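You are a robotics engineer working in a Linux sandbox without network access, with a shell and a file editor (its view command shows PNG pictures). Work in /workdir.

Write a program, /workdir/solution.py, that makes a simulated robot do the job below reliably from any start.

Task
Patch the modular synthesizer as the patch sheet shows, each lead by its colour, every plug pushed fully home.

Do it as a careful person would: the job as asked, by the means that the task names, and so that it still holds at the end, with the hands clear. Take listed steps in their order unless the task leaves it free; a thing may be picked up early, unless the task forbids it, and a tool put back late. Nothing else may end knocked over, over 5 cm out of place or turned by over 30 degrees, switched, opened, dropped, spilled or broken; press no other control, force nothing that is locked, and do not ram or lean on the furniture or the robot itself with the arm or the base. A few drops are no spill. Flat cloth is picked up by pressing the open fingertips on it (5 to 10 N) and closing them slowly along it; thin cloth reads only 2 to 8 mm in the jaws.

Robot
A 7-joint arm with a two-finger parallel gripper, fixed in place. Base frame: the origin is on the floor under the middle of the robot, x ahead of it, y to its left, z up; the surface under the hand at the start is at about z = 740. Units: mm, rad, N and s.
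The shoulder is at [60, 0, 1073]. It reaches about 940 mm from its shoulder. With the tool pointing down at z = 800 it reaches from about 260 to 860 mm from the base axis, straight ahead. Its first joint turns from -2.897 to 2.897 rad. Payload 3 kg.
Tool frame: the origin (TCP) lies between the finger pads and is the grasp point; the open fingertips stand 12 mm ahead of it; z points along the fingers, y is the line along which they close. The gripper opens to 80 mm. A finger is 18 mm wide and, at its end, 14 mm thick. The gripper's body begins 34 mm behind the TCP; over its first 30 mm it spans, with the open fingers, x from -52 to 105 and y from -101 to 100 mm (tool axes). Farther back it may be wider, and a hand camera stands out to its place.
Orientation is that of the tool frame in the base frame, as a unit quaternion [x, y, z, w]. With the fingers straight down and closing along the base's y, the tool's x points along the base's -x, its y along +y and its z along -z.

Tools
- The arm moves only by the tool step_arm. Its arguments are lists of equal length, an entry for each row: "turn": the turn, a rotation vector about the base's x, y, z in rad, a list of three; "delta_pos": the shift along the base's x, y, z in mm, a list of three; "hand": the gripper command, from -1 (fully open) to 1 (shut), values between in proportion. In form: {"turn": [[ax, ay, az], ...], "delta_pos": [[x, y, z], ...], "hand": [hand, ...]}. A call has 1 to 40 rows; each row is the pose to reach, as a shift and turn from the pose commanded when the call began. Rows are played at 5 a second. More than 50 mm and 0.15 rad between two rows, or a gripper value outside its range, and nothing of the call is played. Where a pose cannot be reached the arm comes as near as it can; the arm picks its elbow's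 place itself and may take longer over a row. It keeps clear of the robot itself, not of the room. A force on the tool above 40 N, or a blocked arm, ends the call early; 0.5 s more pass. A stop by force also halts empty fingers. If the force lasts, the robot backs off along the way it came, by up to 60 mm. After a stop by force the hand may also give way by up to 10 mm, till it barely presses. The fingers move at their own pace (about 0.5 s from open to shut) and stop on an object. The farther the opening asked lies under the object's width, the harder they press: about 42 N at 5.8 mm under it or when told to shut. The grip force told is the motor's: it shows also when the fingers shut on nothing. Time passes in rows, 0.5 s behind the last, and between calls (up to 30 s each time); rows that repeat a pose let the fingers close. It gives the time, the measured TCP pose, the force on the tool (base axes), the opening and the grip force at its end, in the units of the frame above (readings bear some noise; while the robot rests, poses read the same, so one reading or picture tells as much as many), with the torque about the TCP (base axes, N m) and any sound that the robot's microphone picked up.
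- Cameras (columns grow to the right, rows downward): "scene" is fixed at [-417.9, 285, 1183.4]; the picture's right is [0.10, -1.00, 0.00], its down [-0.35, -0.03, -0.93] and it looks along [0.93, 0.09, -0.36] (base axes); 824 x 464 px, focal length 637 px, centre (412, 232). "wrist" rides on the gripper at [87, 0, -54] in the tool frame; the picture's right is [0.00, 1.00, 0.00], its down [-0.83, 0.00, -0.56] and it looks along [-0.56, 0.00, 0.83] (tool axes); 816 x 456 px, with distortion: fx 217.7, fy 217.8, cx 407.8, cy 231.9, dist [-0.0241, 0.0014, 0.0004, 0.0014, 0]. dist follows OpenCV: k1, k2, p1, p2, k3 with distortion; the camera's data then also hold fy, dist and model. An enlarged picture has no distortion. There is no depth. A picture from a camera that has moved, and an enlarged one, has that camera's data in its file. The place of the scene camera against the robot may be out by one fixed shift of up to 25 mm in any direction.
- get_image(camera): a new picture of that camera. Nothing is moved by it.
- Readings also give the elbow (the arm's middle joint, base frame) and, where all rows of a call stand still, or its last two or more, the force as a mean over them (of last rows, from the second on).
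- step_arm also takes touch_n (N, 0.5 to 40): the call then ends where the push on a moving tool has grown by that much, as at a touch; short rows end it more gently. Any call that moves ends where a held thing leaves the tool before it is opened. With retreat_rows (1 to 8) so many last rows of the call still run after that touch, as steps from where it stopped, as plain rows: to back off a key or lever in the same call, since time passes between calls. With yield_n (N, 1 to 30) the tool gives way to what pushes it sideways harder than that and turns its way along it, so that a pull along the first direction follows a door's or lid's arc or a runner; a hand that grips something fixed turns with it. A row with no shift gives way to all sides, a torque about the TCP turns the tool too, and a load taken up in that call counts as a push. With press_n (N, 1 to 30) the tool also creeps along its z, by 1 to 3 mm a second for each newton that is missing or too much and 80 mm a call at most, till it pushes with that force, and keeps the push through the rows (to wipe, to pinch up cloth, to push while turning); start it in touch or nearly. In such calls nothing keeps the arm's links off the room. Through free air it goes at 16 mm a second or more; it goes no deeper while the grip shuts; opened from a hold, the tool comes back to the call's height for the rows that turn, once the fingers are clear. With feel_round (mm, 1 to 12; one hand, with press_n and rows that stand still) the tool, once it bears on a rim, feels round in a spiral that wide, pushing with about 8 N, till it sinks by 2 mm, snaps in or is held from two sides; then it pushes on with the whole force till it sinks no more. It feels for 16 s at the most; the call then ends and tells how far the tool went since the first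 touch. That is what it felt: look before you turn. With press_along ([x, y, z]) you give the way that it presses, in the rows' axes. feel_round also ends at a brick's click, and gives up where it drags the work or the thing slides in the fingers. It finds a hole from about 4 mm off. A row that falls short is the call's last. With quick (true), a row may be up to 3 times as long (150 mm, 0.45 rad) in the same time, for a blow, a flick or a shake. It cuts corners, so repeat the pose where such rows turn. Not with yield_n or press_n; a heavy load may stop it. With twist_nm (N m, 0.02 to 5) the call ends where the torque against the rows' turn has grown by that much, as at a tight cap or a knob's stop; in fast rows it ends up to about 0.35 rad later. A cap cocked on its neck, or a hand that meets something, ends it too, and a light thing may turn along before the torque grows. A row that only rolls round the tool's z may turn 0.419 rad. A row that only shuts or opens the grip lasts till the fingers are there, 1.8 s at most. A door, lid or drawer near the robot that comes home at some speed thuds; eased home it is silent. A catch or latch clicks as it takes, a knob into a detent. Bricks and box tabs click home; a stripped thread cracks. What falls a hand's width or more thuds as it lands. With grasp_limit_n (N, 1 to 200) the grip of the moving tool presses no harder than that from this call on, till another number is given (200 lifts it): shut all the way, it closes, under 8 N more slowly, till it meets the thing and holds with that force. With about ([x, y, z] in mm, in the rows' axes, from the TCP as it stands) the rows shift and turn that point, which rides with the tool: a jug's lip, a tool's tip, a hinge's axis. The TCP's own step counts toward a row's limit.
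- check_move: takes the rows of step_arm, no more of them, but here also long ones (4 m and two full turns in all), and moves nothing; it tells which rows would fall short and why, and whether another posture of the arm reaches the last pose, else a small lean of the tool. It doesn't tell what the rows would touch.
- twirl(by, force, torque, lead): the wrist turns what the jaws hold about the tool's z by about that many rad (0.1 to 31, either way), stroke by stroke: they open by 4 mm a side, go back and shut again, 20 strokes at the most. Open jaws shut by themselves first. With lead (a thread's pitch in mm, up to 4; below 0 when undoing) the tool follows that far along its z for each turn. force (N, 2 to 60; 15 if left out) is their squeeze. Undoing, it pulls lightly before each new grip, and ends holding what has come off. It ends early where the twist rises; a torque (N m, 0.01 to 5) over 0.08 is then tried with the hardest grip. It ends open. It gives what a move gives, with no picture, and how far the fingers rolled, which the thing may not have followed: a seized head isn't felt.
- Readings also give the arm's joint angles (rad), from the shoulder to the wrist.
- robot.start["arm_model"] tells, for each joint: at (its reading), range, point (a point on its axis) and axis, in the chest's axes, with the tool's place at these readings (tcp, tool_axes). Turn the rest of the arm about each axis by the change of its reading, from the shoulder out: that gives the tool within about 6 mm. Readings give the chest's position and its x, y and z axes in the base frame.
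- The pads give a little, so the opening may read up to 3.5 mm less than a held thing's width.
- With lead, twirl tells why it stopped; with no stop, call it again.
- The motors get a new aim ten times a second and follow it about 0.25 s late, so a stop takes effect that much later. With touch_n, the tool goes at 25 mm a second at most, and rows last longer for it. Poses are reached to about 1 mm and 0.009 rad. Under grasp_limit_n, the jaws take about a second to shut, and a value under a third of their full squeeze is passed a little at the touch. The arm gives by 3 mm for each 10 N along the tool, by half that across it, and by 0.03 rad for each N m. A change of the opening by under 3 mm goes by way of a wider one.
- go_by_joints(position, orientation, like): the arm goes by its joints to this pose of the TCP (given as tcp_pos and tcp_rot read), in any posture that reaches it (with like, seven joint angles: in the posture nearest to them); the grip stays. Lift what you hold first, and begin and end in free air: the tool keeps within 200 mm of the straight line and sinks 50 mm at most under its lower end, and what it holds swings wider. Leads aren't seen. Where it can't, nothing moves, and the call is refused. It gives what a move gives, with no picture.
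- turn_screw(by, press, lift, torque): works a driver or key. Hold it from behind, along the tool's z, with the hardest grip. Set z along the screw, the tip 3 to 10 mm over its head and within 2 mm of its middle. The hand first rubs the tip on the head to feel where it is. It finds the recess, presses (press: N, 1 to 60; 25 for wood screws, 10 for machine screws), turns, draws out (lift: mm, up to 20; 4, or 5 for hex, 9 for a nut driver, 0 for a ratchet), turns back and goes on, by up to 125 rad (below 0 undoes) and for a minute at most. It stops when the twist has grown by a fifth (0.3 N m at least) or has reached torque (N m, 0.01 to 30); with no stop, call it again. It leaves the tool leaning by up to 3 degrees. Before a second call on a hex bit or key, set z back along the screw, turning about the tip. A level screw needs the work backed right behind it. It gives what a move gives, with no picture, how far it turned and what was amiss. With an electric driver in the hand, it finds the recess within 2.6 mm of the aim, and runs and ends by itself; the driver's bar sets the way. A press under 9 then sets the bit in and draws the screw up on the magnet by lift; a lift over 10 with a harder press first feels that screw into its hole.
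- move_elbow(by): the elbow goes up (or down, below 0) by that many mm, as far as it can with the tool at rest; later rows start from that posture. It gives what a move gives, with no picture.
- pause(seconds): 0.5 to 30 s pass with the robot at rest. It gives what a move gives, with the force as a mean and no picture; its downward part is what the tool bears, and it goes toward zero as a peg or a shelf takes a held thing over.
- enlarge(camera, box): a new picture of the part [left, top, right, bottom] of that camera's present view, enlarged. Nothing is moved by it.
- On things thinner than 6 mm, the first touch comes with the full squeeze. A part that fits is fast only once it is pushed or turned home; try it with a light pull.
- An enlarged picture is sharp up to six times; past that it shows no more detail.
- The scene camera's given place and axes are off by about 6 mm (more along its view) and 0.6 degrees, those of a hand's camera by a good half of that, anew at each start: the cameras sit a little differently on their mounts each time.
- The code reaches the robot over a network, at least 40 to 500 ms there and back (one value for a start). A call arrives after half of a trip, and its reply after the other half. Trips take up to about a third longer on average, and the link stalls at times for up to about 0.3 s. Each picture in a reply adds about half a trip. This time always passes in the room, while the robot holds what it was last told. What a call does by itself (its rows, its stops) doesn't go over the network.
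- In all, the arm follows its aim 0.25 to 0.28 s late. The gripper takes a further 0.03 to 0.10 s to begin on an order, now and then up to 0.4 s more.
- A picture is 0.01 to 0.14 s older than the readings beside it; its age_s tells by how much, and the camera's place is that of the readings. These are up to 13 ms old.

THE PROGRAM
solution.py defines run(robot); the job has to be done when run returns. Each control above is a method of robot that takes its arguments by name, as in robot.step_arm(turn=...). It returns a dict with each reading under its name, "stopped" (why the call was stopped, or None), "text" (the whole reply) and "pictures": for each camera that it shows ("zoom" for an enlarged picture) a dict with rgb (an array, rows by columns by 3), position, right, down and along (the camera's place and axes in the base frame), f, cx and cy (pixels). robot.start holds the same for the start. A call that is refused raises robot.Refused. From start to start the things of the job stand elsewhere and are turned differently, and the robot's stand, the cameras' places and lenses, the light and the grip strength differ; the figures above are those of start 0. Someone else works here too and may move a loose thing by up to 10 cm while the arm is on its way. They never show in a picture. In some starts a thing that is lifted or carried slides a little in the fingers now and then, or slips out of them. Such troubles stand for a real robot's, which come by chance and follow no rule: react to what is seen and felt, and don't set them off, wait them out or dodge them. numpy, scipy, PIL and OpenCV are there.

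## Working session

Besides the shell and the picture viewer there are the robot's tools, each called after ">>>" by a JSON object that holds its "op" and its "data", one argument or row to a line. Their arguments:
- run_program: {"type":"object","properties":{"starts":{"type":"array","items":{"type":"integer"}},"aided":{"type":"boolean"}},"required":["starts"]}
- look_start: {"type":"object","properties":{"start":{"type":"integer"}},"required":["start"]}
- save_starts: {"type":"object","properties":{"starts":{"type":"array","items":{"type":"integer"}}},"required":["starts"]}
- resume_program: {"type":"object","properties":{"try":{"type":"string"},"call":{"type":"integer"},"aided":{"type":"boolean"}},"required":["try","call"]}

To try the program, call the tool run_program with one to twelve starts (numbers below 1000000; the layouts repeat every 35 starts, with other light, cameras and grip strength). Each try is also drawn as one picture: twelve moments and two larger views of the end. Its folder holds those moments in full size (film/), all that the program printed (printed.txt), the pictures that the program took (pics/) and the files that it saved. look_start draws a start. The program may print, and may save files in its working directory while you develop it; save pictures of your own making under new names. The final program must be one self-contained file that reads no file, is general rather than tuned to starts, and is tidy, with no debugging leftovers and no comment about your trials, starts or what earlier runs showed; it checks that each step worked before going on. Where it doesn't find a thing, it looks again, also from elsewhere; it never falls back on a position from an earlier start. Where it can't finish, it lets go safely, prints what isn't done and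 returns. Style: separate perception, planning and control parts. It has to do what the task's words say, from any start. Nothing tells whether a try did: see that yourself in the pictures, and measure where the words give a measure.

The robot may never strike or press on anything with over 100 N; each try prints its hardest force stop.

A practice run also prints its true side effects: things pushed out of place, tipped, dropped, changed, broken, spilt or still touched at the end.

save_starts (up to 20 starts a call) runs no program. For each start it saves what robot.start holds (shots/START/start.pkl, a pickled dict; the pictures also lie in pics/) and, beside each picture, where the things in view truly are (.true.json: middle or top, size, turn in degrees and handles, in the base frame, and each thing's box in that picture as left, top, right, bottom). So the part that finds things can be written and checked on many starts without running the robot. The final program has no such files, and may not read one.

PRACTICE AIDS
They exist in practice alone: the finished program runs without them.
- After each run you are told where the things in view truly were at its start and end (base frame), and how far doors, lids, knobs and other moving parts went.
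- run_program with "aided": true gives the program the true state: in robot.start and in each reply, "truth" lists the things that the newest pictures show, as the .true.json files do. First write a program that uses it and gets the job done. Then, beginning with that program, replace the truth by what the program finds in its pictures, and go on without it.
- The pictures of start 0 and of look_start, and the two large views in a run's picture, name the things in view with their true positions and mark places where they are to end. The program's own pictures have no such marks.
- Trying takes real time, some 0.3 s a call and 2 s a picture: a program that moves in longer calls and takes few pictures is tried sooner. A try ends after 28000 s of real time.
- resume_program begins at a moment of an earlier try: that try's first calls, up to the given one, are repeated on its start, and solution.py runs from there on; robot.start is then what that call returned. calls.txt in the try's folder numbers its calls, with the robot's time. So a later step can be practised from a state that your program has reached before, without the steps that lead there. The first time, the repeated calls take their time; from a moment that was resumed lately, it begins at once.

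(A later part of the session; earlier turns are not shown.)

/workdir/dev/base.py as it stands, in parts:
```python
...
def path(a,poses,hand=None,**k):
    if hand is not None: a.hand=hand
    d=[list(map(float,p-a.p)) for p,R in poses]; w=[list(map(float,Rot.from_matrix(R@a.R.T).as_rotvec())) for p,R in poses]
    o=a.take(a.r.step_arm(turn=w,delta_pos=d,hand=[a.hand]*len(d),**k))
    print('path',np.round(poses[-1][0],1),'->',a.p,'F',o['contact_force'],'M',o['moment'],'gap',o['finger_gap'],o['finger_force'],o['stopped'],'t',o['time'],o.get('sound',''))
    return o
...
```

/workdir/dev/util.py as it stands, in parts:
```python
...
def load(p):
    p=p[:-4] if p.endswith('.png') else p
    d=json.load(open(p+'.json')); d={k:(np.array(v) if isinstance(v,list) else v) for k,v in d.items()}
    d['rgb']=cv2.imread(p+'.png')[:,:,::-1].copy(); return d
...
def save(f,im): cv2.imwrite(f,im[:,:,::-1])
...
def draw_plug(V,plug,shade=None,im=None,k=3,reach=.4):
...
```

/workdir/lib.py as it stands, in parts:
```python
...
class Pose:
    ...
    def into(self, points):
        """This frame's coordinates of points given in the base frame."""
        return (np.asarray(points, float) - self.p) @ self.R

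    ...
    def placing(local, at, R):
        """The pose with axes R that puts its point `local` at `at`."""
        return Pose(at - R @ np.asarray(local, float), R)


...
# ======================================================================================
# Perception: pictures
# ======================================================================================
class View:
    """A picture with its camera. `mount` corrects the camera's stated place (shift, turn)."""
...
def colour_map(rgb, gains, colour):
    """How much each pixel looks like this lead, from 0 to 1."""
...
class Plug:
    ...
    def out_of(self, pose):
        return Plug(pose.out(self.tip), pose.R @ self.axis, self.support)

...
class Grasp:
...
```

```bash
cd /workdir && grep -v '^$' runs/012_start0/printed.txt | cut -c1-210 | head -130
```

```text
#2 t2 seek_panel -> [484.4,346.1,792.]
#19 t21 calibrate -> [[484.3,343.2,792.6] [0.5,3.3,-2.3,-0.,-0.,0.] 0.03]
#21 t25 survey -> None
#25 t35 spot_plugs -> [P[-278.1,-204.9,-46.5][0.12,-0.99,0.0]s0.00 P[-233.4,-196.,-46.5][0.12,-0.99,0.0]s0.00]
#25 t35 measure_loose -> P[-277.,-204.3,-46.7][0.17,-0.98,-0.01]s0.85
#25 t35 measure_loose -> P[-231.8,-196.4,-47.1][0.18,-0.98,-0.02]s0.85
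#25 t35 find_plugs blue 0 -> [[P[-277.,-204.3,-46.7][0.17,-0.98,-0.01]s0.85 P[-231.8,-196.4,-47.1][0.18,-0.98,-0.02]s0.85] []]
#25 t35 plan_grasp -> G(c0.0,o22,roll0,pitch0,P[39.9,0.,6.8][1.0,0.0,0.01]s0.00)
#25 t35 plan_grasp -> G(c0.0,o22,roll0,pitch0,P[39.7,0.,7.3][1.0,0.0,0.02]s0.00)
#27 t38 measure_loose -> P[-277.1,-204.3,-46.8][0.17,-0.99,-0.01]s0.77
#27 t38 plan_grasp -> G(c0.0,o22,roll0,pitch0,P[39.9,0.,6.8][1.0,-0.0,0.01]s0.00)
#31 t45 close_on -> None | held P[39.9,0.,6.7][1.0,-0.0,0.01]s0.00 gap 9.7 F [0.6,0.5,-0.5]
#31 t45 plan_roll 0 -> [[-179.,-45.,-6.] [1.,0.,0.]]
#33 t49 measure_held -> P[40.1,1.1,5.3][1.0,-0.0,-0.1]s0.61
#37 t58 stand_upright blue 0 -> None | held P[5.,1.1,43.][0.09,-0.0,1.0]s0.00 gap 9.9 F [-1.1,0.,-0.4]
#39 t60 measure_held -> P[2.5,1.3,46.7][0.05,0.0,1.0]s0.83
#39 t60 line_up blue 0 -> [-148.9,11.4,46.8] | held P[2.5,1.3,46.7][0.05,0.0,1.0]s0.83 gap 9.9 F [0.7,-0.2,0.7]
#43 t65 measure_held -> P[4.4,1.2,45.8][0.13,0.0,0.99]s0.82
#43 t65 line_up blue 0 -> [-147.,11.1,46.1] | held P[4.4,1.2,45.8][0.13,0.0,0.99]s0.82 gap 9.9 F [-0.3,0.5,-0.8]
#46 t71 press_home 0 -> None | held P[4.4,1.2,45.8][0.13,0.0,0.99]s0.82 gap 9.9 F [-1.4,2.7,0.2]
#46 t71 plug_in blue 0 -> None | held P[4.4,1.2,45.8][0.13,0.0,0.99]s0.82 gap 9.9 F [-1.4,2.7,0.2]
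#49 t75 let_go -> None
#53 t82 spot_plugs -> []
#57 t88 spot_plugs -> [P[-226.7,-146.,-46.5][-0.08,-1.0,0.0]s0.00]
#57 t88 measure_loose -> P[-226.6,-145.6,-42.1][-0.11,-0.99,0.13]s0.73
#57 t88 find_plugs blue 3 -> [[P[-226.6,-145.6,-42.1][-0.11,-0.99,0.13]s0.73] []]
#57 t88 plan_grasp -> G(c0.3,o22,roll0,pitch0,P[39.7,0.,2.1][0.99,-0.0,-0.13]s0.00)
#59 t92 measure_loose -> P[-226.4,-145.7,-44.5][-0.1,-0.99,0.06]s0.71
#59 t92 plan_grasp -> G(c0.0,o22,roll0,pitch0,P[39.9,0.,4.5][1.0,-0.0,-0.06]s0.00)
#63 t99 close_on -> None | held P[39.9,0.,4.4][1.0,-0.0,-0.06]s0.00 gap 10.1 F [0.5,0.1,-0.5]
#63 t99 plan_roll 3 -> [[-179.,-45.,-6.] [1.,0.,0.]]
#65 t103 measure_held -> P[38.7,1.4,3.1][0.99,0.01,-0.17]s0.61
#69 t112 stand_upright blue 3 -> None | held P[4.4,1.1,42.7][0.09,0.0,1.0]s0.00 gap 9.9 F [-0.8,0.,0.2]
#71 t115 measure_held -> P[4.8,1.1,44.7][0.18,0.0,0.98]s0.80
#71 t115 line_up blue 3 -> [-79.8,10.9,45.] | held P[4.8,1.1,44.7][0.18,0.0,0.98]s0.80 gap 9.9 F [0.6,-0.7,0.1]
#74 t121 press_home 3 -> None | held P[4.8,1.1,44.7][0.18,0.0,0.98]s0.80 gap 9.9 F [-1.2,2.5,0.9]
#74 t121 plug_in blue 3 -> None | held P[4.8,1.1,44.7][0.18,0.0,0.98]s0.80 gap 9.9 F [-1.2,2.5,0.9]
#77 t126 let_go -> None
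#81 t132 spot_plugs -> [P[-296.3,5.8,-46.5][0.12,-0.99,0.0]s0.00 P[-250.,13.4,-46.5][0.12,-0.99,0.0]s0.00]
#81 t132 measure_loose -> P[-293.9,5.1,-46.3][0.18,-0.98,0.02]s0.86
#81 t132 measure_loose -> P[-248.7,13.,-46.3][0.18,-0.98,0.02]s0.85
#81 t132 find_plugs red 5 -> [[P[-293.9,5.1,-46.3][0.18,-0.98,0.02]s0.86 P[-248.7,13.,-46.3][0.18,-0.98,0.02]s0.85] []]
#81 t132 plan_grasp -> G(c2.1,o37,roll0,pitch0,P[36.,0.,6.3][1.0,0.0,-0.02]s0.00)
#81 t132 plan_grasp -> G(c1.1,o37,roll-3,pitch0,P[34.8,0.,7.1][1.0,0.0,-0.05]s0.00)
#83 t136 measure_loose -> P[-293.9,5.1,-46.4][0.18,-0.98,0.02]s0.83
#83 t136 plan_grasp -> G(c2.1,o37,roll0,pitch0,P[36.,0.,6.4][1.0,0.0,-0.02]s0.00)
#87 t144 close_on -> None | held P[36.,0.,6.][1.0,0.0,-0.02]s0.00 gap 10.1 F [0.3,0.5,-0.4]
#87 t144 plan_roll 5 -> [[-179.,-45.,-6.] [1.,0.,0.]]
#89 t148 measure_held -> P[35.,1.5,7.3][1.0,0.01,-0.0]s0.75
#93 t154 stand_upright red 5 -> EXC | held P[35.,1.5,7.3][1.0,0.01,-0.0]s0.75 gap 10.1 F [0.2,-0.2,-0.4]
red: the plug did not roll
#98 t162 spot_plugs -> [P[-172.7,95.,-46.5][0.91,0.42,0.0]s0.00 P[-200.,-72.2,-46.5][0.92,-0.39,0.0]s0.00]
#98 t162 measure_loose -> P[-172.2,94.4,-47.4][0.92,0.39,-0.01]s0.96
#98 t162 measure_loose -> P[-198.6,-74.9,-46.][0.89,-0.45,0.02]s0.13
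#98 t162 find_plugs red 5 -> [[P[-172.2,94.4,-47.4][0.92,0.39,-0.01]s0.96] []]
#98 t162 plan_grasp -> G(c3.4,o34,roll-7,pitch0,P[31.6,0.,13.2][1.0,-0.0,0.08]s0.00)
#100 t167 measure_loose -> P[-172.,94.5,-47.6][0.92,0.38,0.01]s0.73
#100 t167 plan_grasp -> None
red: the red plug is not as it was seen
#104 t177 spot_plugs -> [P[-144.3,-173.1,-46.5][-1.0,-0.02,0.0]s0.00]
#104 t177 measure_loose -> P[-145.7,-174.7,-48.9][-1.0,-0.06,-0.02]s0.77
#104 t177 find_plugs green 1 -> [[P[-145.7,-174.7,-48.9][-1.0,-0.06,-0.02]s0.77] []]
#104 t177 plan_grasp -> G(c0.9,o37,roll0,pitch0,P[35.2,0.,8.9][1.0,0.0,0.03]s0.00)
#106 t180 measure_loose -> P[-145.7,-174.4,-46.9][-1.0,-0.05,0.02]s0.75
#106 t180 plan_grasp -> G(c0.9,o22,roll5,pitch0,P[37.8,0.,9.1][1.0,0.0,-0.02]s0.00)
#108 t185 measure_loose -> P[-145.6,-174.5,-46.3][-1.0,-0.05,0.05]s0.80
#108 t185 plan_grasp -> G(c1.0,o37,roll0,pitch0,P[35.1,0.,6.3][1.0,0.0,-0.06]s0.00)
#112 t193 close_on -> None | held P[35.1,0.,5.9][1.0,0.0,-0.06]s0.00 gap 10.0 F [-0.4,0.4,0.1]
#112 t193 plan_roll 1 -> [[-179.,-45.,-6.] [1.,0.,0.]]
#114 t199 measure_held -> P[33.1,1.2,6.1][1.0,0.0,-0.02]s0.72
#118 t206 stand_upright green 1 -> EXC | held P[33.1,1.2,6.1][1.0,0.0,-0.02]s0.72 gap 10.0 F [0.4,0.7,0.]
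green: the plug did not roll
#123 t214 spot_plugs -> [P[28.5,-98.5,-46.5][0.98,-0.19,0.0]s0.00]
#123 t214 measure_loose -> P[28.9,-97.5,-47.6][0.99,-0.14,-0.06]s0.83
#123 t214 find_plugs green 1 -> [[P[28.9,-97.5,-47.6][0.99,-0.14,-0.06]s0.83] []]
#123 t214 plan_grasp -> None
green: the hand has no room at the green plug
#127 t221 spot_plugs -> [P[258.7,-39.7,-46.5][0.12,-0.99,0.0]s0.00 P[213.8,-45.8,-46.5][0.12,-0.99,0.0]s0.00]
#127 t221 measure_loose -> P[259.8,-39.1,-48.1][0.15,-0.99,-0.04]s0.81
#127 t221 measure_loose -> P[214.4,-46.,-47.3][0.15,-0.99,-0.02]s0.82
#127 t221 find_plugs orange 12 -> [[P[214.4,-46.,-47.3][0.15,-0.99,-0.02]s0.82 P[259.8,-39.1,-48.1][0.15,-0.99,-0.04]s0.81] []]
#127 t221 plan_grasp -> G(c3.1,o19,roll11,pitch0,P[36.2,0.,11.7][1.0,-0.0,0.02]s0.00)
#127 t221 plan_grasp -> G(c1.2,o19,roll9,pitch0,P[36.7,0.,11.7][1.0,-0.0,0.04]s0.00)
#129 t225 measure_loose -> P[214.,-45.9,-48.3][0.14,-0.99,-0.05]s0.73
#129 t225 plan_grasp -> None
orange: the orange plug is not as it was seen
#133 t230 spot_plugs -> [P[258.7,-40.2,-46.5][0.12,-0.99,0.0]s0.00 P[213.8,-46.3,-46.5][0.12,-0.99,0.0]s0.00]
#133 t230 measure_loose -> P[259.9,-39.1,-48.2][0.17,-0.98,-0.09]s0.78
#133 t230 measure_loose -> P[214.,-45.9,-48.2][0.14,-0.99,-0.08]s0.75
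#133 t230 find_plugs orange 12 -> [[P[259.9,-39.1,-48.2][0.17,-0.98,-0.09]s0.78 P[214.,-45.9,-48.2][0.14,-0.99,-0.08]s0.75] []]
#133 t230 plan_grasp -> G(c0.4,o19,roll9,pitch0,P[37.8,0.,11.8][1.0,-0.0,0.09]s0.00)
#133 t230 plan_grasp -> None
#135 t234 measure_loose -> P[259.9,-39.4,-47.5][0.15,-0.99,-0.02]s0.76
#135 t234 plan_grasp -> G(c1.1,o19,roll9,pitch0,P[37.,0.,11.1][1.0,-0.0,0.02]s0.00)
#139 t241 close_on -> None | held P[37.,0.,10.9][1.0,-0.0,0.02]s0.00 gap 10.0 F [1.,0.6,0.2]
#139 t241 plan_roll 12 -> [[179.,20.,-6.] [-1.,0.,0.]]
#141 t246 measure_held -> P[38.1,0.8,8.3][0.99,-0.01,-0.12]s0.77
#145 t254 stand_upright orange 12 -> None | held P[8.8,1.,40.][0.09,0.0,1.0]s0.00 gap 9.5 F [0.3,-0.6,-0.1]
#147 t260 measure_held -> P[6.3,1.1,48.2][0.16,-0.0,0.99]s0.67
#147 t260 line_up orange 12 -> [116.4,10.1,48.9] | held P[6.3,1.1,48.2][0.16,-0.0,0.99]s0.67 gap 9.5 F [-0.5,0.2,-0.5]
#151 t264 measure_held -> P[4.,1.3,48.7][0.04,0.0,1.0]s0.70
#151 t264 line_up orange 12 -> [114.5,13.1,49.2] | held P[4.,1.3,48.7][0.04,0.0,1.0]s0.70 gap 9.5 F [0.,-0.7,0.4]
#155 t283 press_home 12 -> None | held P[4.,1.3,48.7][0.04,0.0,1.0]s0.70 gap 9.5 F [-0.9,-0.3,-0.3]
#155 t283 plug_in orange 12 -> None | held P[4.,1.3,48.7][0.04,0.0,1.0]s0.70 gap 9.5 F [-0.9,-0.3,-0.3]
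#158 t287 let_go -> None
#162 t291 spot_plugs -> [P[226.2,56.7,-39.5][0.89,-0.38,0.26]s0.00 P[111.1,-7.7,5.5][-0.08,-1.0,0.0]s0.00]
#162 t291 measure_loose -> P[226.4,58.9,-42.3][0.91,-0.36,0.2]s0.75
#162 t291 measure_loose -> P[113.2,-11.7,3.7][-0.03,-0.99,-0.1]s0.77
#162 t291 find_plugs orange 8 -> [[P[113.2,-11.7,3.7][-0.03,-0.99,-0.1]s0.77] []]
#162 t291 plan_grasp -> G(c2.8,o34,roll-9,pitch0,P[33.7,0.,10.2][1.0,0.0,0.02]s0.00)
#164 t295 measure_loose -> P[113.7,-12.3,4.4][-0.02,-1.0,-0.08]s0.86
#164 t295 plan_grasp -> G(c2.8,o34,roll-9,pitch0,P[33.9,0.,9.5][1.0,0.0,-0.0]s0.00)
#168 t303 close_on -> None | held P[33.9,0.1,9.9][1.0,0.0,-0.0]s0.00 gap 9.9 F [0.3,-0.6,-0.3]
#168 t303 plan_roll 8 -> [[179.,-58.,-6.] [-1.,0.,0.]]
#170 t308 measure_held -> P[36.3,0.8,11.4][1.0,-0.01,-0.01]s0.70
#174 t317 stand_upright orange 8 -> None | held P[2.8,1.2,44.][0.09,-0.0,1.0]s0.00 gap 9.6 F [0.1,0.2,-0.8]
#176 t320 measure_held -> P[2.7,1.,47.8][0.24,0.0,0.97]s0.83
#176 t320 line_up orange 8 -> [-25.6,-44.9,47.2] | held P[2.7,1.,47.8][0.24,0.0,0.97]s0.83 gap 9.6 F [-0.5,-0.6,0.4]
#179 t326 press_home 8 -> None | held P[2.7,1.,47.8][0.24,0.0,0.97]s0.83 gap 9.6 F [-1.9,-0.7,0.6]
#179 t326 plug_in orange 8 -> None | held P[2.7,1.,47.8][0.24,0.0,0.97]s0.83 gap 9.6 F [-1.9,-0.7,0.6]
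#182 t331 let_go -> None
#186 t338 spot_plugs -> [P[310.7,35.2,-46.5][0.52,-0.86,0.0]s0.00 P[350.,59.4,-46.5][0.52,-0.86,0.0]s0.00]
#186 t338 measure_loose -> P[311.1,35.8,-47.3][0.53,-0.85,-0.01]s0.63
#186 t338 measure_loose -> P[350.2,60.1,-48.4][0.54,-0.84,-0.05]s0.61
#186 t338 find_plugs purple 13 -> [[P[311.1,35.8,-47.3][0.53,-0.85,-0.01]s0.63 P[350.2,60.1,-48.4][0.54,-0.84,-0.05]s0.61] []]
#186 t338 plan_grasp -> G(c0.0,o22,roll0,pitch0,P[39.9,0.,7.3][1.0,-0.0,0.01]s0.00)
#186 t338 plan_grasp -> G(c0.0,o22,roll0,pitch0,P[39.4,0.,8.4][1.0,0.0,0.05]s0.00)
#188 t342 measure_loose -> P[310.9,35.7,-47.6][0.53,-0.85,-0.02]s0.53
#188 t342 plan_grasp -> G(c0.0,o22,roll0,pitch0,P[39.8,0.,7.6][1.0,-0.0,0.02]s0.00)
#192 t348 close_on -> None | held P[39.8,0.,7.7][1.0,-0.0,0.02]s0.00 gap 10.1 F [0.5,0.,0.7]
```

View /workdir/runs/012_start0/film.png

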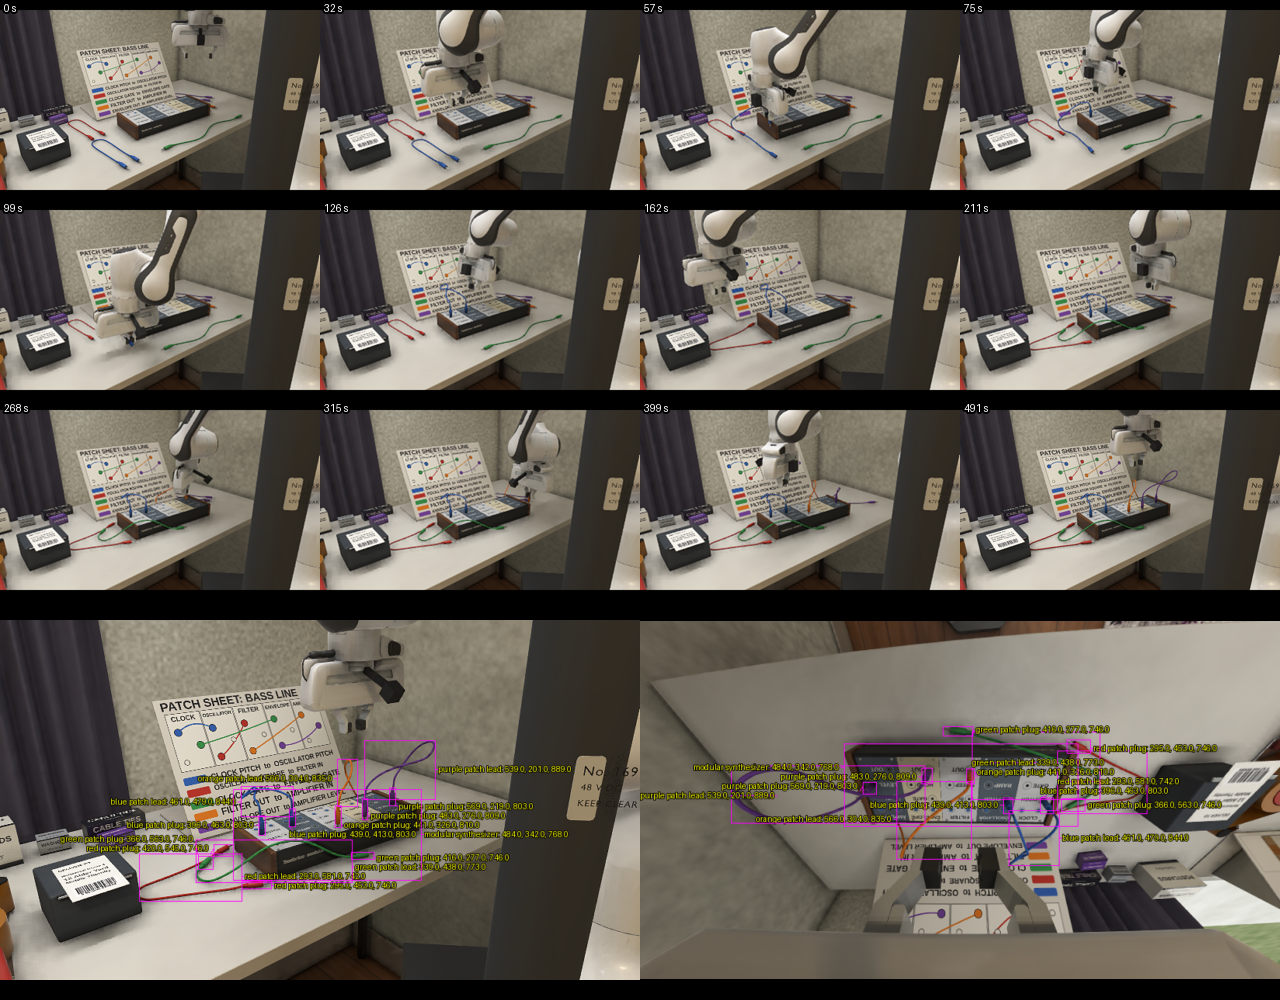

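```bash
cd /workdir && cat > dev/calls.py <<'EOF'
import sys,pickle; sys.path.insert(0,'/workdir/dev'); sys.path.insert(0,'/workdir')
import numpy as np
from scipy.spatial.transform import Rotation as Ro
run=sys.argv[1]
L=pickle.load(open(f'/workdir/runs/{run}/log.pkl','rb')); T=pickle.load(open(f'/workdir/runs/{run}/trace.pkl','rb'))
P=[t['panel'] for t in T if t['panel']][0]; p0,R0=P[1],P[2]
def f(a,n=1): return '('+','.join(('%.'+str(n)+'f')%x for x in a)+')'
skip=('time','tcp_pos','tcp_rot','contact_force','moment','finger_gap','finger_force','joint angles','elbow','chest position','chest axes',"joints allow a turn about the tool's z of",'mean force')
for rng in sys.argv[2:]:
  a,b=map(int,rng.split('-'))
  for i in range(a,min(b+1,len(L))):
    n,k,o,dt=L[i]
    if 'tcp_pos' not in o: print(i,n); continue
    R=R0.T@Ro.from_quat(o['tcp_rot']).as_matrix()
    opts={x:v for x,v in k.items() if x not in('turn','delta_pos','hand','camera','box')}
    extra=[l[:110] for l in o['text'].split('\n') if l.split(':')[0] not in skip and n not in('enlarge','get_image')]
    s=f"{i} {n} t{o['time']}"
    if n=='step_arm': s+=f" r{len(k['hand'])} d{f(np.array(k['delta_pos'][-1])@R0)} h{k['hand'][-1]:.2f}"
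    if n not in('enlarge','get_image'): s+=f" {opts if opts else ''} -> {f((np.array(o['tcp_pos'])-p0)@R0)} yaw{np.degrees(np.arctan2(R[1,0],R[0,0])):.0f} z{f(R[:2,2],2)} F{f(np.array(o['contact_force'])@R0)} g{o['finger_gap']}/{o['finger_force']} {extra if extra else ''}"
    else:
        s+=' '+' '.join(f"{t['name'][0]}{f((np.array(t['centre'])-p0)@R0,0)}t{t['tilt']}" for t in o.get('truth',[]) if 'plug' in t['name'] and np.linalg.norm(np.array(t['centre'])-o['tcp_pos'])<70)
    print(s)
  print()
EOF
python3 dev/calls.py 012_start0 33-49 89-94 114-119 141-158 174-182 241-251
```

```text
33 enlarge
34 step_arm t51.3 r5 d(-6.5,1.5,-92.8) h1.00  -> (-223.1,-43.2,10.9) yaw0 z(-0.30,-0.00) F(0.6,0.3,-0.4) g9.7/20.0 
35 step_arm t52.3 r1 d(0.0,0.0,0.0) h1.00 {'grasp_limit_n': 6.0} -> (-223.3,-43.4,10.8) yaw0 z(-0.30,-0.00) F(0.4,-0.1,-0.7) g9.7/19.9 
36 step_arm t56.8 r19 d(40.1,-0.0,25.8) h1.00 {'touch_n': 10.0} -> (-184.8,-42.3,36.3) yaw0 z(-0.00,-0.00) F(-1.0,0.1,-1.5) g10.0/20.3 
37 step_arm t58.0 r2 d(-8.0,0.0,0.0) h1.00 {'grasp_limit_n': 200.0} -> (-192.5,-42.8,36.1) yaw0 z(-0.00,-0.00) F(-0.7,-0.8,-0.4) g9.9/39.8 
38 step_arm t60.5 r9 d(43.2,57.0,18.3) h1.00  -> (-150.5,13.5,55.9) yaw-0 z(-0.09,-0.00) F(0.6,0.4,0.7) g9.9/40.4 
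39 enlarge
40 step_arm t62.0 r1 d(1.3,-2.0,-2.5) h1.00  -> (-149.0,11.6,52.8) yaw-0 z(-0.05,0.00) F(0.5,0.5,0.7) g9.9/40.2 
41 step_arm t63.8 r7 d(0.0,0.0,-19.0) h1.00 {'touch_n': 7.0} -> (-148.6,12.2,44.3) yaw-0 z(-0.05,0.00) F(0.5,-0.2,2.5) g9.9/40.0 ['stopped in row 6: the force on the tool changed by as much as was asked; the commanded pose now lies on the ro']
42 step_arm t64.9 r2 d(0.0,0.0,10.0) h1.00  -> (-147.8,11.1,53.4) yaw-0 z(-0.05,0.00) F(-0.6,0.1,-0.8) g9.9/40.4 
43 enlarge
44 step_arm t66.4 r1 d(2.1,-0.2,-2.1) h1.00  -> (-146.2,11.5,52.0) yaw0 z(-0.13,-0.00) F(-0.5,0.2,0.3) g9.9/40.6 
45 step_arm t68.6 r7 d(0.0,0.0,-19.0) h1.00 {'touch_n': 7.0} -> (-147.1,11.5,37.0) yaw-0 z(-0.13,-0.00) F(-1.0,-0.3,1.2) g9.9/40.5 ['stopped in row 7: the force on the tool changed by as much as was asked; the commanded pose now lies on the ro']
46 step_arm t71.2 r9 d(0.0,0.0,-17.1) h1.00 {'touch_n': np.float64(18.8)} -> (-147.7,11.5,30.7) yaw0 z(-0.13,0.00) F(-3.0,0.7,0.2) g9.9/40.3 ['heard: snap', 'stopped in row 9: the force on the tool changed by as much as was asked; the commanded pose now lies on the ro']
47 step_arm t72.3 r2 d(0.0,0.0,0.0) h1.00  -> (-147.7,11.4,30.7) yaw0 z(-0.13,0.00) F(-2.2,0.8,0.8) g9.9/39.5 
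48 step_arm t73.4 r1 d(0.0,0.0,0.0) h0.50  -> (-146.2,11.1,30.3) yaw0 z(-0.13,0.00) F(0.2,-0.6,-0.5) g19.7/0.1 
49 step_arm t75.4 r6 d(30.0,-0.1,70.0) h0.50  -> (-115.3,10.7,100.3) yaw-0 z(-0.13,0.00) F(0.2,-0.6,-0.1) g19.7/0.0 

89 enlarge
90 step_arm t149.9 r5 d(-2.7,1.0,-95.5) h1.00  -> (-218.3,-45.6,8.5) yaw0 z(-0.21,-0.01) F(-0.1,-0.1,-1.0) g10.1/22.0 
91 step_arm t150.8 r1 d(0.0,0.0,0.0) h1.00 {'grasp_limit_n': 6.0} -> (-218.6,-45.9,8.8) yaw0 z(-0.21,-0.01) F(-2.0,0.3,0.7) g10.1/21.7 
92 step_arm t152.8 r19 d(38.9,-0.0,24.3) h1.00 {'touch_n': 10.0} -> (-211.1,-45.7,12.2) yaw0 z(-0.20,-0.00) F(0.8,0.1,-0.5) g10.1/21.9 ['stopped in row 6: the force on the tool changed by as much as was asked; the commanded pose now lies on the ro']
93 step_arm t153.8 r1 d(-10.0,0.0,0.0) h1.00 {'grasp_limit_n': 20.0} -> (-221.7,-46.8,12.1) yaw0 z(-0.20,-0.00) F(0.3,0.0,-0.4) g10.1/22.0 
94 step_arm t154.9 r1 d(0.0,0.0,0.0) h0.50  -> (-221.5,-46.6,12.6) yaw0 z(-0.20,-0.00) F(0.3,0.0,0.2) g20.0/0.1 

114 enlarge
115 step_arm t201.4 r5 d(-0.8,1.5,-96.6) h1.00  -> (-220.7,-44.1,7.8) yaw-0 z(-0.22,0.00) F(0.9,-0.0,0.9) g10.0/22.8 
116 step_arm t202.4 r1 d(0.0,0.0,0.0) h1.00 {'grasp_limit_n': 6.0} -> (-220.6,-44.1,7.9) yaw-0 z(-0.22,0.00) F(-0.0,0.4,0.1) g10.0/22.9 
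117 step_arm t204.8 r19 d(38.3,-0.0,23.9) h1.00 {'touch_n': 10.0} -> (-210.4,-45.1,14.4) yaw-0 z(-0.16,-0.00) F(-1.8,1.3,-0.7) g10.8/5.3 ['stopped in row 9: the force on the tool changed by as much as was asked; the commanded pose now lies on the ro']
118 step_arm t206.2 r1 d(-10.0,0.0,0.0) h1.00 {'grasp_limit_n': 20.0} -> (-219.8,-45.8,14.6) yaw-0 z(-0.15,-0.00) F(-0.3,0.8,0.0) g10.0/19.2 
119 step_arm t207.4 r1 d(0.0,0.0,0.0) h0.50  -> (-219.9,-45.9,14.6) yaw-0 z(-0.15,-0.00) F(-0.7,0.3,0.9) g20.2/0.1 

141 enlarge
142 step_arm t248.0 r5 d(3.3,-1.2,-89.7) h1.00  -> (223.1,18.2,13.0) yaw-180 z(0.32,0.00) F(-0.5,0.0,0.3) g10.0/23.6 
143 step_arm t248.9 r1 d(0.0,0.0,0.0) h1.00 {'grasp_limit_n': 6.0} -> (223.1,18.2,13.2) yaw-180 z(0.32,0.00) F(0.1,0.2,-0.7) g10.0/23.3 
144 step_arm t253.4 r19 d(-33.0,0.0,19.6) h1.00 {'touch_n': 10.0} -> (190.1,20.2,34.1) yaw-180 z(-0.01,-0.00) F(1.7,0.3,0.6) g10.0/23.6 
145 step_arm t254.5 r2 d(8.0,-0.0,0.0) h1.00 {'grasp_limit_n': 200.0} -> (197.3,19.7,32.6) yaw-180 z(-0.01,-0.00) F(0.7,-0.2,-0.1) g9.5/42.3 
146 step_arm t259.7 r22 d(-84.0,-1.9,18.6) h1.00  -> (113.4,19.0,53.4) yaw-60 z(-0.04,0.07) F(-0.5,-0.2,-0.5) g9.5/42.0 
147 enlarge
148 step_arm t261.1 r1 d(3.4,-7.1,2.3) h1.00  -> (117.4,11.2,55.9) yaw-60 z(-0.07,0.13) F(-1.1,0.7,-0.1) g9.5/42.0 
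149 step_arm t263.1 r7 d(0.0,0.0,-19.0) h1.00 {'touch_n': 7.0} -> (117.0,11.7,46.5) yaw-60 z(-0.07,0.13) F(-0.6,-1.2,1.4) g9.5/42.5 ['stopped in row 6: the force on the tool changed by as much as was asked; the commanded pose now lies on the ro']
150 step_arm t264.3 r2 d(0.0,0.0,10.0) h1.00  -> (117.3,10.3,55.6) yaw-60 z(-0.07,0.13) F(0.5,-0.5,0.4) g9.5/41.7 
151 enlarge
152 step_arm t265.8 r1 d(-2.1,3.2,-1.5) h1.00  -> (116.8,13.4,53.7) yaw-60 z(-0.01,0.03) F(0.1,-0.2,0.4) g9.5/41.8 
153 step_arm t267.7 r7 d(0.0,0.0,-19.0) h1.00 {'touch_n': 7.0} -> (114.8,14.8,45.6) yaw-60 z(-0.02,0.03) F(0.0,-0.4,-0.7) g9.5/41.6 ['stopped in row 6: the force on the tool changed by as much as was asked; the commanded pose now lies on the ro']
154 step_arm t281.1 r3 d(0.0,0.0,0.0) h1.00 {'press_n': 12.0, 'feel_round': 4.0, 'press_along': [0, 0, -1]} -> (112.1,18.5,14.3) yaw-61 z(0.04,-0.08) F(0.7,0.6,-0.1) g9.5/41.9 ['the tool went since the first touch: [1.0, 5.0, -30.9]', 'stopped in row 3: it sank and bears again, or is held from two sides; the commanded pose is now the measured o']
155 step_arm t282.6 r4 d(0.0,0.0,7.8) h1.00 {'touch_n': 20.0} -> (111.5,18.9,21.8) yaw-61 z(0.04,-0.08) F(-0.4,-0.9,-0.3) g9.5/42.5 
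156 step_arm t283.7 r2 d(0.0,0.0,0.0) h1.00  -> (111.5,19.1,21.8) yaw-61 z(0.04,-0.08) F(-0.3,0.9,-0.8) g9.5/41.9 
157 step_arm t284.9 r1 d(0.0,0.0,0.0) h0.50  -> (111.5,19.1,21.8) yaw-61 z(0.04,-0.08) F(-0.4,1.0,-0.4) g19.7/0.2 
158 step_arm t286.8 r6 d(14.7,-26.2,70.0) h0.50  -> (126.8,-7.1,91.4) yaw-61 z(0.04,-0.08) F(-0.3,-0.2,-0.2) g19.7/0.2 

174 step_arm t317.1 r2 d(8.0,-0.0,0.0) h1.00 {'grasp_limit_n': 200.0} -> (192.5,-58.3,37.9) yaw-180 z(-0.00,-0.00) F(-0.1,0.2,-0.8) g9.6/41.6 
175 step_arm t320.2 r12 d(-209.3,14.1,18.1) h1.00  -> (-16.5,-43.9,54.8) yaw180 z(0.08,-0.00) F(0.1,-0.8,0.4) g9.6/41.1 
176 enlarge
177 step_arm t322.0 r2 d(-7.7,0.4,-2.8) h1.00  -> (-23.8,-43.2,52.9) yaw180 z(0.24,-0.01) F(-0.1,-0.6,-0.6) g9.6/40.7 
178 step_arm t324.3 r7 d(0.0,0.0,-19.0) h1.00 {'touch_n': 7.0} -> (-24.1,-44.6,38.7) yaw180 z(0.24,-0.01) F(-0.0,0.4,-3.6) g9.6/40.8 ['stopped in row 7: the force on the tool changed by as much as was asked; the commanded pose now lies on the ro']
179 step_arm t326.5 r9 d(0.0,0.0,-17.6) h1.00 {'touch_n': 20.0} -> (-25.5,-43.6,36.9) yaw180 z(0.24,-0.01) F(-0.7,-1.9,0.6) g9.6/40.7 ['stopped in row 7: the force on the tool changed by as much as was asked; the commanded pose now lies on the ro']
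180 step_arm t327.6 r2 d(0.0,0.0,0.0) h1.00  -> (-25.3,-43.7,37.0) yaw180 z(0.24,-0.00) F(1.0,0.6,0.8) g9.6/41.1 
181 step_arm t328.8 r1 d(0.0,0.0,0.0) h0.50  -> (-25.4,-43.7,37.0) yaw180 z(0.24,-0.00) F(-1.4,-0.4,-0.7) g19.6/0.1 
182 step_arm t330.7 r6 d(-30.0,0.0,70.0) h0.50  -> (-54.6,-44.1,106.6) yaw180 z(0.24,-0.00) F(0.3,-0.6,0.9) g19.6/0.1 

241 step_arm t449.9 r2 d(8.0,0.0,0.0) h1.00 {'grasp_limit_n': 200.0} -> (192.5,-58.3,36.7) yaw-180 z(-0.01,-0.01) F(-0.7,0.3,-0.2) g9.9/39.6 
242 step_arm t452.9 r11 d(-143.3,14.0,18.3) h1.00  -> (51.6,-45.4,56.7) yaw-180 z(0.08,-0.01) F(0.0,0.8,0.0) g9.9/40.2 
243 enlarge
244 step_arm t454.3 r1 d(-3.6,0.6,-2.2) h1.00  -> (47.0,-44.7,53.8) yaw-179 z(0.09,-0.01) F(1.3,-0.6,0.5) g9.9/40.0 
245 step_arm t456.4 r7 d(0.0,0.0,-19.0) h1.00 {'touch_n': 7.0} -> (47.2,-44.5,43.5) yaw-179 z(0.10,-0.00) F(0.5,-0.4,0.6) g9.9/39.8 ['stopped in row 7: the force on the tool changed by as much as was asked; the commanded pose now lies on the ro']
246 step_arm t457.5 r2 d(0.0,0.0,10.0) h1.00  -> (45.8,-44.6,53.5) yaw-179 z(0.09,-0.01) F(-0.2,0.1,1.7) g9.9/39.7 
247 enlarge
248 step_arm t459.0 r1 d(0.0,-0.1,-1.3) h1.00  -> (45.3,-45.4,52.0) yaw-179 z(0.12,0.00) F(0.0,-0.1,-0.2) g9.9/40.1 
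249 step_arm t461.2 r7 d(0.0,0.0,-19.0) h1.00 {'touch_n': 7.0} -> (46.7,-44.7,37.7) yaw-179 z(0.12,0.00) F(0.3,1.4,-4.1) g9.9/40.2 ['stopped in row 7: the force on the tool changed by as much as was asked; the commanded pose now lies on the ro']
250 step_arm t463.5 r9 d(0.0,0.0,-17.7) h1.00 {'touch_n': 20.0} -> (46.4,-43.9,36.5) yaw-179 z(0.12,-0.00) F(1.4,-0.3,-0.6) g10.0/40.8 ['stopped in row 8: the force on the tool changed by as much as was asked; the commanded pose now lies on the ro']
251 step_arm t464.9 r1 d(0.0,0.0,0.0) h0.50  -> (45.6,-44.8,36.4) yaw-179 z(0.12,0.00) F(-0.3,-0.8,1.1) g20.0/0.0 
```

```bash
cd /workdir && cat > dev/tr.py <<'EOF'
import sys,pickle; sys.path.insert(0,'/workdir/dev'); sys.path.insert(0,'/workdir')
import numpy as np, cv2, lib
from lib import *
from util import save,draw_plug
from scipy.spatial.transform import Rotation as Ro
def back(v):
    if isinstance(v,tuple):
        if v[0]=='Plug': return Plug(*v[1:])
        if v[0]=='Pose': return Pose(*v[1:])
        if v[0]=='Grasp': return Grasp(back(v[1]),v[2],back(v[3]),v[4],v[5])
        return v
    if isinstance(v,list): return [back(x) for x in v]
    return v
class Run:
    def __init__(s,name):
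        s.name=name
        s.L=pickle.load(open(f'/workdir/runs/{name}/log.pkl','rb')); s.T=[{k:back(v) for k,v in t.items()} for t in pickle.load(open(f'/workdir/runs/{name}/trace.pkl','rb'))]
        s.mount=s.T[-1]['mount']; s.gains=s.T[-1]['gains']; s.panel=[t['panel'] for t in s.T if t['panel']][0]
        v=s.view(0,'wrist'); p=s.pose(0); s.in_tool=Pose(p.into(v.stated.p),p.R.T@v.stated.R)
    def pose(s,i): o=s.L[i][2]; return Pose(np.array(o['tcp_pos']),Ro.from_quat(o['tcp_rot']).as_matrix())
    def view(s,i,cam=None):
        P=s.L[i][2]['pictures']; p=dict(P[cam or ('zoom' if 'zoom' in P else 'wrist')]); p['rgb']=cv2.imdecode(p['rgb'],1); v=View(p,s.mount); v.idx=i; return v
    def tool(s,v): return Pose.placing(s.in_tool.p,v.stated.p,v.stated.R@s.in_tool.R.T)
    def colour_at(s,i):
        c=[t['args'][0] for t in s.T if t['name']=='find_plugs' and t['n0']<=i]; return c[-1]
def f(a,n=1): return '('+','.join(('%.'+str(n)+'f')%x for x in a)+')'
def tile(ims,n):
    ims=list(ims)
    while len(ims)%n: ims.append(ims[0]*0)
    return np.vstack([np.hstack(ims[i:i+n]) for i in range(0,len(ims),n)])
def label(im,t): cv2.putText(im,t,(5,16),0,.5,(255,255,0),1,cv2.LINE_AA); return im
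EOF
cat > dev/t_h2.py <<'EOF'
from tr import *
r=Run(sys.argv[1]); ims=[]
want=list(map(int,sys.argv[2:]))
for t in r.T:
    if t['name']=='measure_held' and t['args'][0][1] in want:
        i=t['args'][0][1]; v=r.view(i); tool=r.tool(v); sh=colour_map(v.rgb,r.gains,r.colour_at(i))
        print(i,v.rgb.shape,v.focal,[k for k in r.L[i][2].keys() if k=='truth'],r.L[i][1])
        ims.append(label(draw_plug(v,t['res'].out_of(tool),sh,k=2.5),f"{i} {f(t['res'].tip)} {f(t['res'].axis,2)}"))
save('/workdir/v/x.png',tile(ims,3))
EOF
python3 dev/t_h2.py 012_start0 39 43 71 147 176 243
```

```text
39 (453, 816, 3) [344.1 344.1] ['truth'] {'camera': 'wrist', 'box': [199, 87, 689, 361]}
43 (453, 816, 3) [375. 375.] ['truth'] {'camera': 'wrist', 'box': [216, 100, 669, 353]}
71 (453, 816, 3) [485.2 485.2] ['truth'] {'camera': 'wrist', 'box': [264, 164, 620, 362]}
147 (453, 816, 3) [378. 378.] ['truth'] {'camera': 'wrist', 'box': [202, 112, 653, 364]}
176 (453, 816, 3) [492.9 492.9] ['truth'] {'camera': 'wrist', 'box': [270, 166, 618, 361]}
243 (453, 816, 3) [487.6 487.6] ['truth'] {'camera': 'wrist', 'box': [268, 162, 622, 359]}
```

View /workdir/v/x.png

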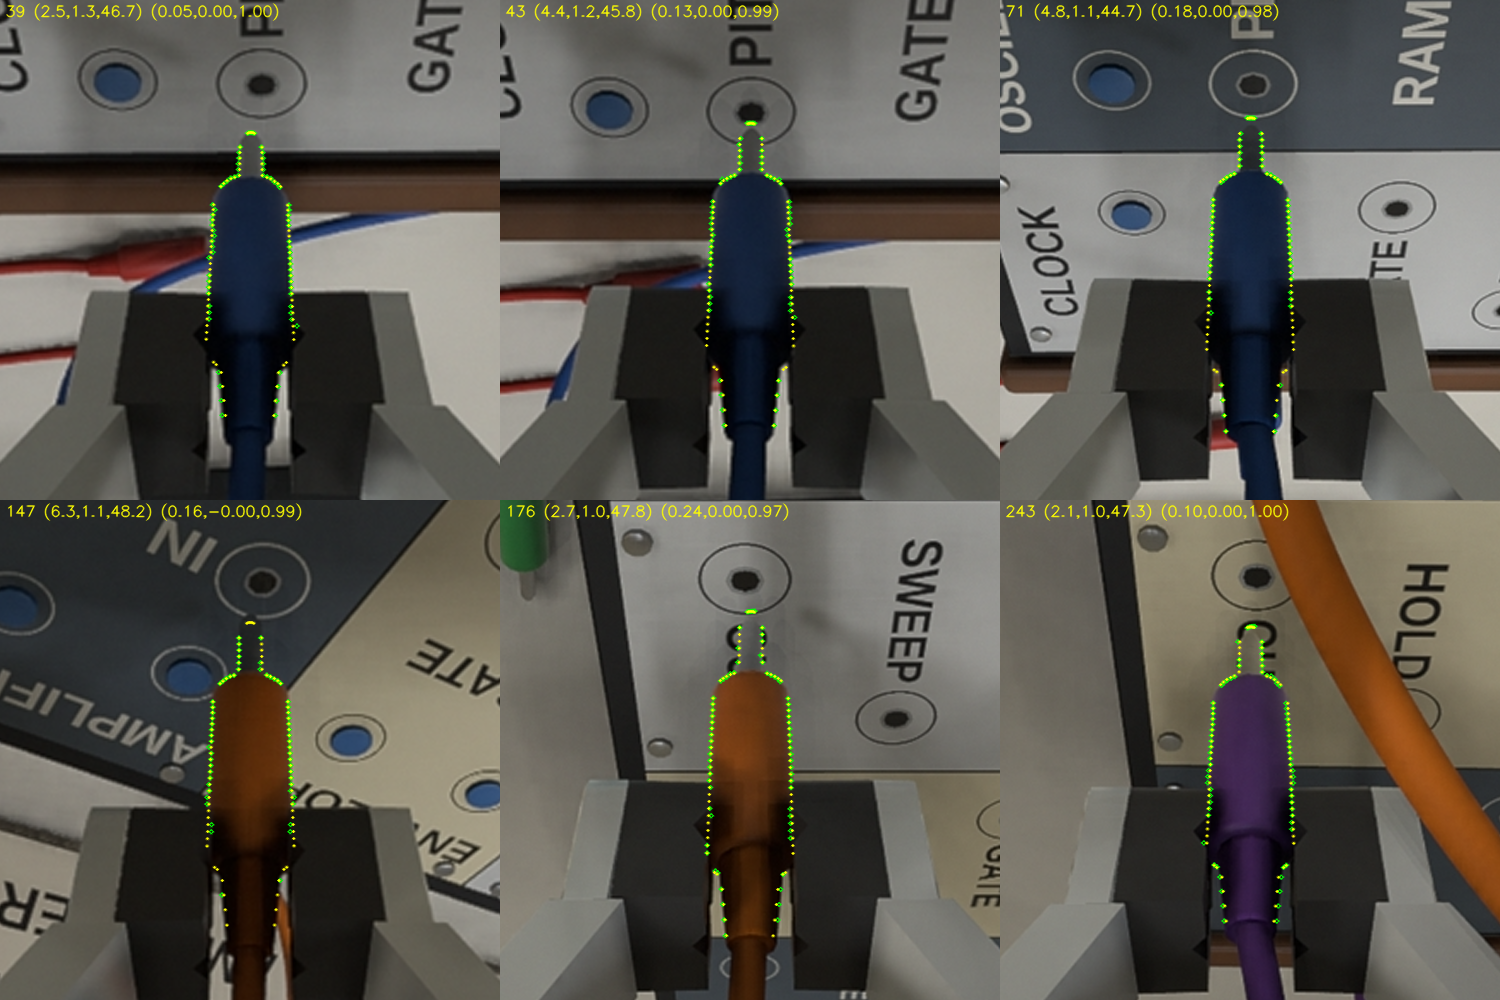

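```bash
cd /workdir && cat > /tmp/a.py <<'EOF'
import sys; sys.path.insert(0,'/workdir/dev')
from tr import *
r=Run('012_start0')
print(r.L[39][2]['truth'])
print([ (i,n,len(o.get('truth',[]))) for i,(n,k,o,dt) in enumerate(r.L[:45])])
for t in r.L[0][2]['truth']:
    if 'plug' in t['name']: print(t); break
print(r.L[41][2]['text']); print(r.L[46][2]['text'])
EOF
python3 /tmp/a.py; ls runs/012_start0; head -50 runs/012_start0/calls.txt | tail -15
```

```text
[{'name': 'blue patch lead', 'centre': [351.0, 516.0, 802.0], 'corners': [[263.0, 444.0, 745.0], [263.0, 444.0, 745.0], [397.0, 464.0, 851.0], [363.0, 577.0, 793.0]], 'top_z': 877.0}, {'name': 'blue patch plug', 'centre': [397.0, 465.0, 828.0], 'size': [11.0, 11.0, 50.0], 'yaw': 36.0, 'tilt': 2, 'foot_top_z': [803.0, 854.0]}, {'name': 'blue patch plug', 'centre': [245.0, 431.0, 746.0], 'size': [11.0, 11.0, 50.0], 'yaw': 127.0, 'tilt': 90, 'foot_top_z': [739.0, 752.0]}, {'name': 'red patch lead', 'centre': [399.0, 659.0, 742.0], 'corners': [[433.0, 725.0, 742.0], [326.0, 605.0, 745.0], [361.0, 576.0, 745.0], [457.0, 705.0, 742.0]], 'top_z': 745.0}, {'name': 'red patch plug', 'centre': [311.0, 587.0, 746.0], 'size': [11.0, 11.0, 50.0], 'yaw': -39.0, 'tilt': 90, 'foot_top_z': [740.0, 751.0]}, {'name': 'red patch plug', 'centre': [347.0, 558.0, 745.0], 'size': [11.0, 11.0, 50.0], 'yaw': -39.0, 'tilt': 90, 'foot_top_z': [740.0, 751.0]}, {'name': 'green patch lead', 'centre': [408.0, 180.0, 742.0], 'corners': [[289.0, 304.0, 745.0], [289.0, 304.0, 745.0], [526.0, 57.0, 745.0], [526.0, 57.0, 745.0]], 'top_z': 745.0}, {'name': 'green patch plug', 'centre': [274.0, 320.0, 745.0], 'size': [11.0, 11.0, 50.0], 'yaw': -139.0, 'tilt': 90, 'foot_top_z': [740.0, 751.0]}, {'name': 'green patch plug', 'centre': [542.0, 41.0, 745.0],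 'size': [11.0, 11.0, 50.0], 'yaw': -139.0, 'tilt': 90, 'foot_top_z': [740.0, 751.0]}, {'name': 'orange patch plug', 'centre': [640.0, 138.0, 745.0], 'size': [11.0, 11.0, 50.0], 'yaw': -41.0, 'tilt': 90, 'foot_top_z': [740.0, 751.0]}, {'name': 'purple patch lead', 'centre': [777.0, 253.0, 742.0], 'corners': [[784.0, 326.0, 742.0], [729.0, 176.0, 745.0], [772.0, 162.0, 745.0], [814.0, 317.0, 742.0]], 'top_z': 745.0}, {'name': 'purple patch plug', 'centre': [722.0, 154.0, 745.0], 'size': [11.0, 11.0, 50.0], 'yaw': -17.0, 'tilt': 90, 'foot_top_z': [740.0, 751.0]}, {'name': 'purple patch plug', 'centre': [766.0, 140.0, 745.0], 'size': [11.0, 11.0, 50.0], 'yaw': -17.0, 'tilt': 90, 'foot_top_z': [740.0, 751.0]}, {'name': 'modular synthesizer', 'centre': [484.0, 342.0, 768.0], 'size': [358.0, 146.0, 56.0], 'yaw': -49.0, 'tilt': 0, 'foot_top_z': [740.0, 796.0]}, {'name': 'patch sheet', 'centre': [664.0, 525.0, 873.0], 'size': [420.0, 193.0, 265.0], 'yaw': -47.0, 'tilt': 0, 'foot_top_z': [740.0, 1005.0]}, {'name': 'address label', 'centre': [178.0, 670.0, 815.0], 'size': [76.0, 114.0, 0.0], 'yaw': -45.0, 'tilt': 0, 'foot_top_z': [814.0, 816.0]}]
[(0, 'start', 16), (1, 'step_arm', 16), (2, 'get_image', 16), (3, 'step_arm', 16), (4, 'get_image', 16), (5, 'enlarge', 16), (6, 'step_arm', 16), (7, 'enlarge', 16), (8, 'get_image', 16), (9, 'step_arm', 16), (10, 'get_image', 16), (11, 'step_arm', 16), (12, 'get_image', 16), (13, 'step_arm', 16), (14, 'enlarge', 16), (15, 'get_image', 16), (16, 'step_arm', 16), (17, 'get_image', 16), (18, 'step_arm', 16), (19, 'get_image', 16), (20, 'step_arm', 15), (21, 'enlarge', 16), (22, 'step_arm', 16), (23, 'enlarge', 16), (24, 'step_arm', 16), (25, 'enlarge', 16), (26, 'step_arm', 16), (27, 'enlarge', 16), (28, 'step_arm', 16), (29, 'step_arm', 16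), (30, 'step_arm', 16), (31, 'step_arm', 16), (32, 'step_arm', 16), (33, 'enlarge', 16), (34, 'step_arm', 16), (35, 'step_arm', 16), (36, 'step_arm', 16), (37, 'step_arm', 16), (38, 'step_arm', 16), (39, 'enlarge', 16), (40, 'step_arm', 16), (41, 'step_arm', 16), (42, 'step_arm', 16), (43, 'enlarge', 16), (44, 'step_arm', 16)]
{'name': 'blue patch plug', 'centre': [164.0, 437.0, 745.0], 'size': [11.0, 11.0, 50.0], 'yaw': -39.0, 'tilt': 90, 'foot_top_z': [740.0, 751.0]}
time: 63.8
tcp_pos: [396.3, 463.6, 836.9]
tcp_rot: [0.909, -0.417, -0.021, -0.011]
contact_force: [0.2, -0.5, 2.5]
moment: [-0.08, -0.02, 0.02]
finger_gap: 9.9
finger_force: 40.0
joint angles: [0.138, 0.62, 0.787, 2.11, -0.646, 0.661, -0.925]
elbow: [281.2, 89.4, 1297.9]
joints allow a turn about the tool's z of: [4.014, -2.967]
chest position: [0.1, -0.2, 1073.0]
chest axes: [[1.0, 0.0, 0.0], [0.0, 1.0, 0.0], [0.0, 0.0, 1.0]]
stopped in row 6: the force on the tool changed by as much as was asked; the commanded pose now lies on the row's line, as far along as the tool got
time: 71.2
tcp_pos: [396.3, 462.5, 823.3]
tcp_rot: [0.908, -0.415, -0.06, -0.028]
contact_force: [-1.4, 2.7, 0.2]
moment: [0.01, -0.1, -0.01]
finger_gap: 9.9
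finger_force: 40.3
joint angles: [0.094, 0.67, 0.799, 2.122, -0.613, 0.595, -0.988]
elbow: [295.0, 83.7, 1283.8]
joints allow a turn about the tool's z of: [4.189, -2.967]
chest position: [0.1, -0.2, 1073.0]
chest axes: [[1.0, 0.0, 0.0], [0.0, 1.0, 0.0], [0.0, 0.0, 1.0]]
heard: snap
stopped in row 9: the force on the tool changed by as much as was asked; the commanded pose now lies on the row's line, as far along as the tool got
calls.txt
film
film.png
log.pkl
pics
printed.txt
solution.py
trace.pkl
36 56.8 s step_arm
37 58.0 s step_arm
38 60.5 s step_arm
39 60.7 s enlarge
40 62.0 s step_arm
41 63.8 s step_arm
42 64.9 s step_arm
43 65.2 s enlarge
44 66.4 s step_arm
45 68.6 s step_arm
46 71.2 s step_arm
47 72.3 s step_arm
48 73.4 s step_arm
49 75.4 s step_arm
50 79.2 s step_arm
```

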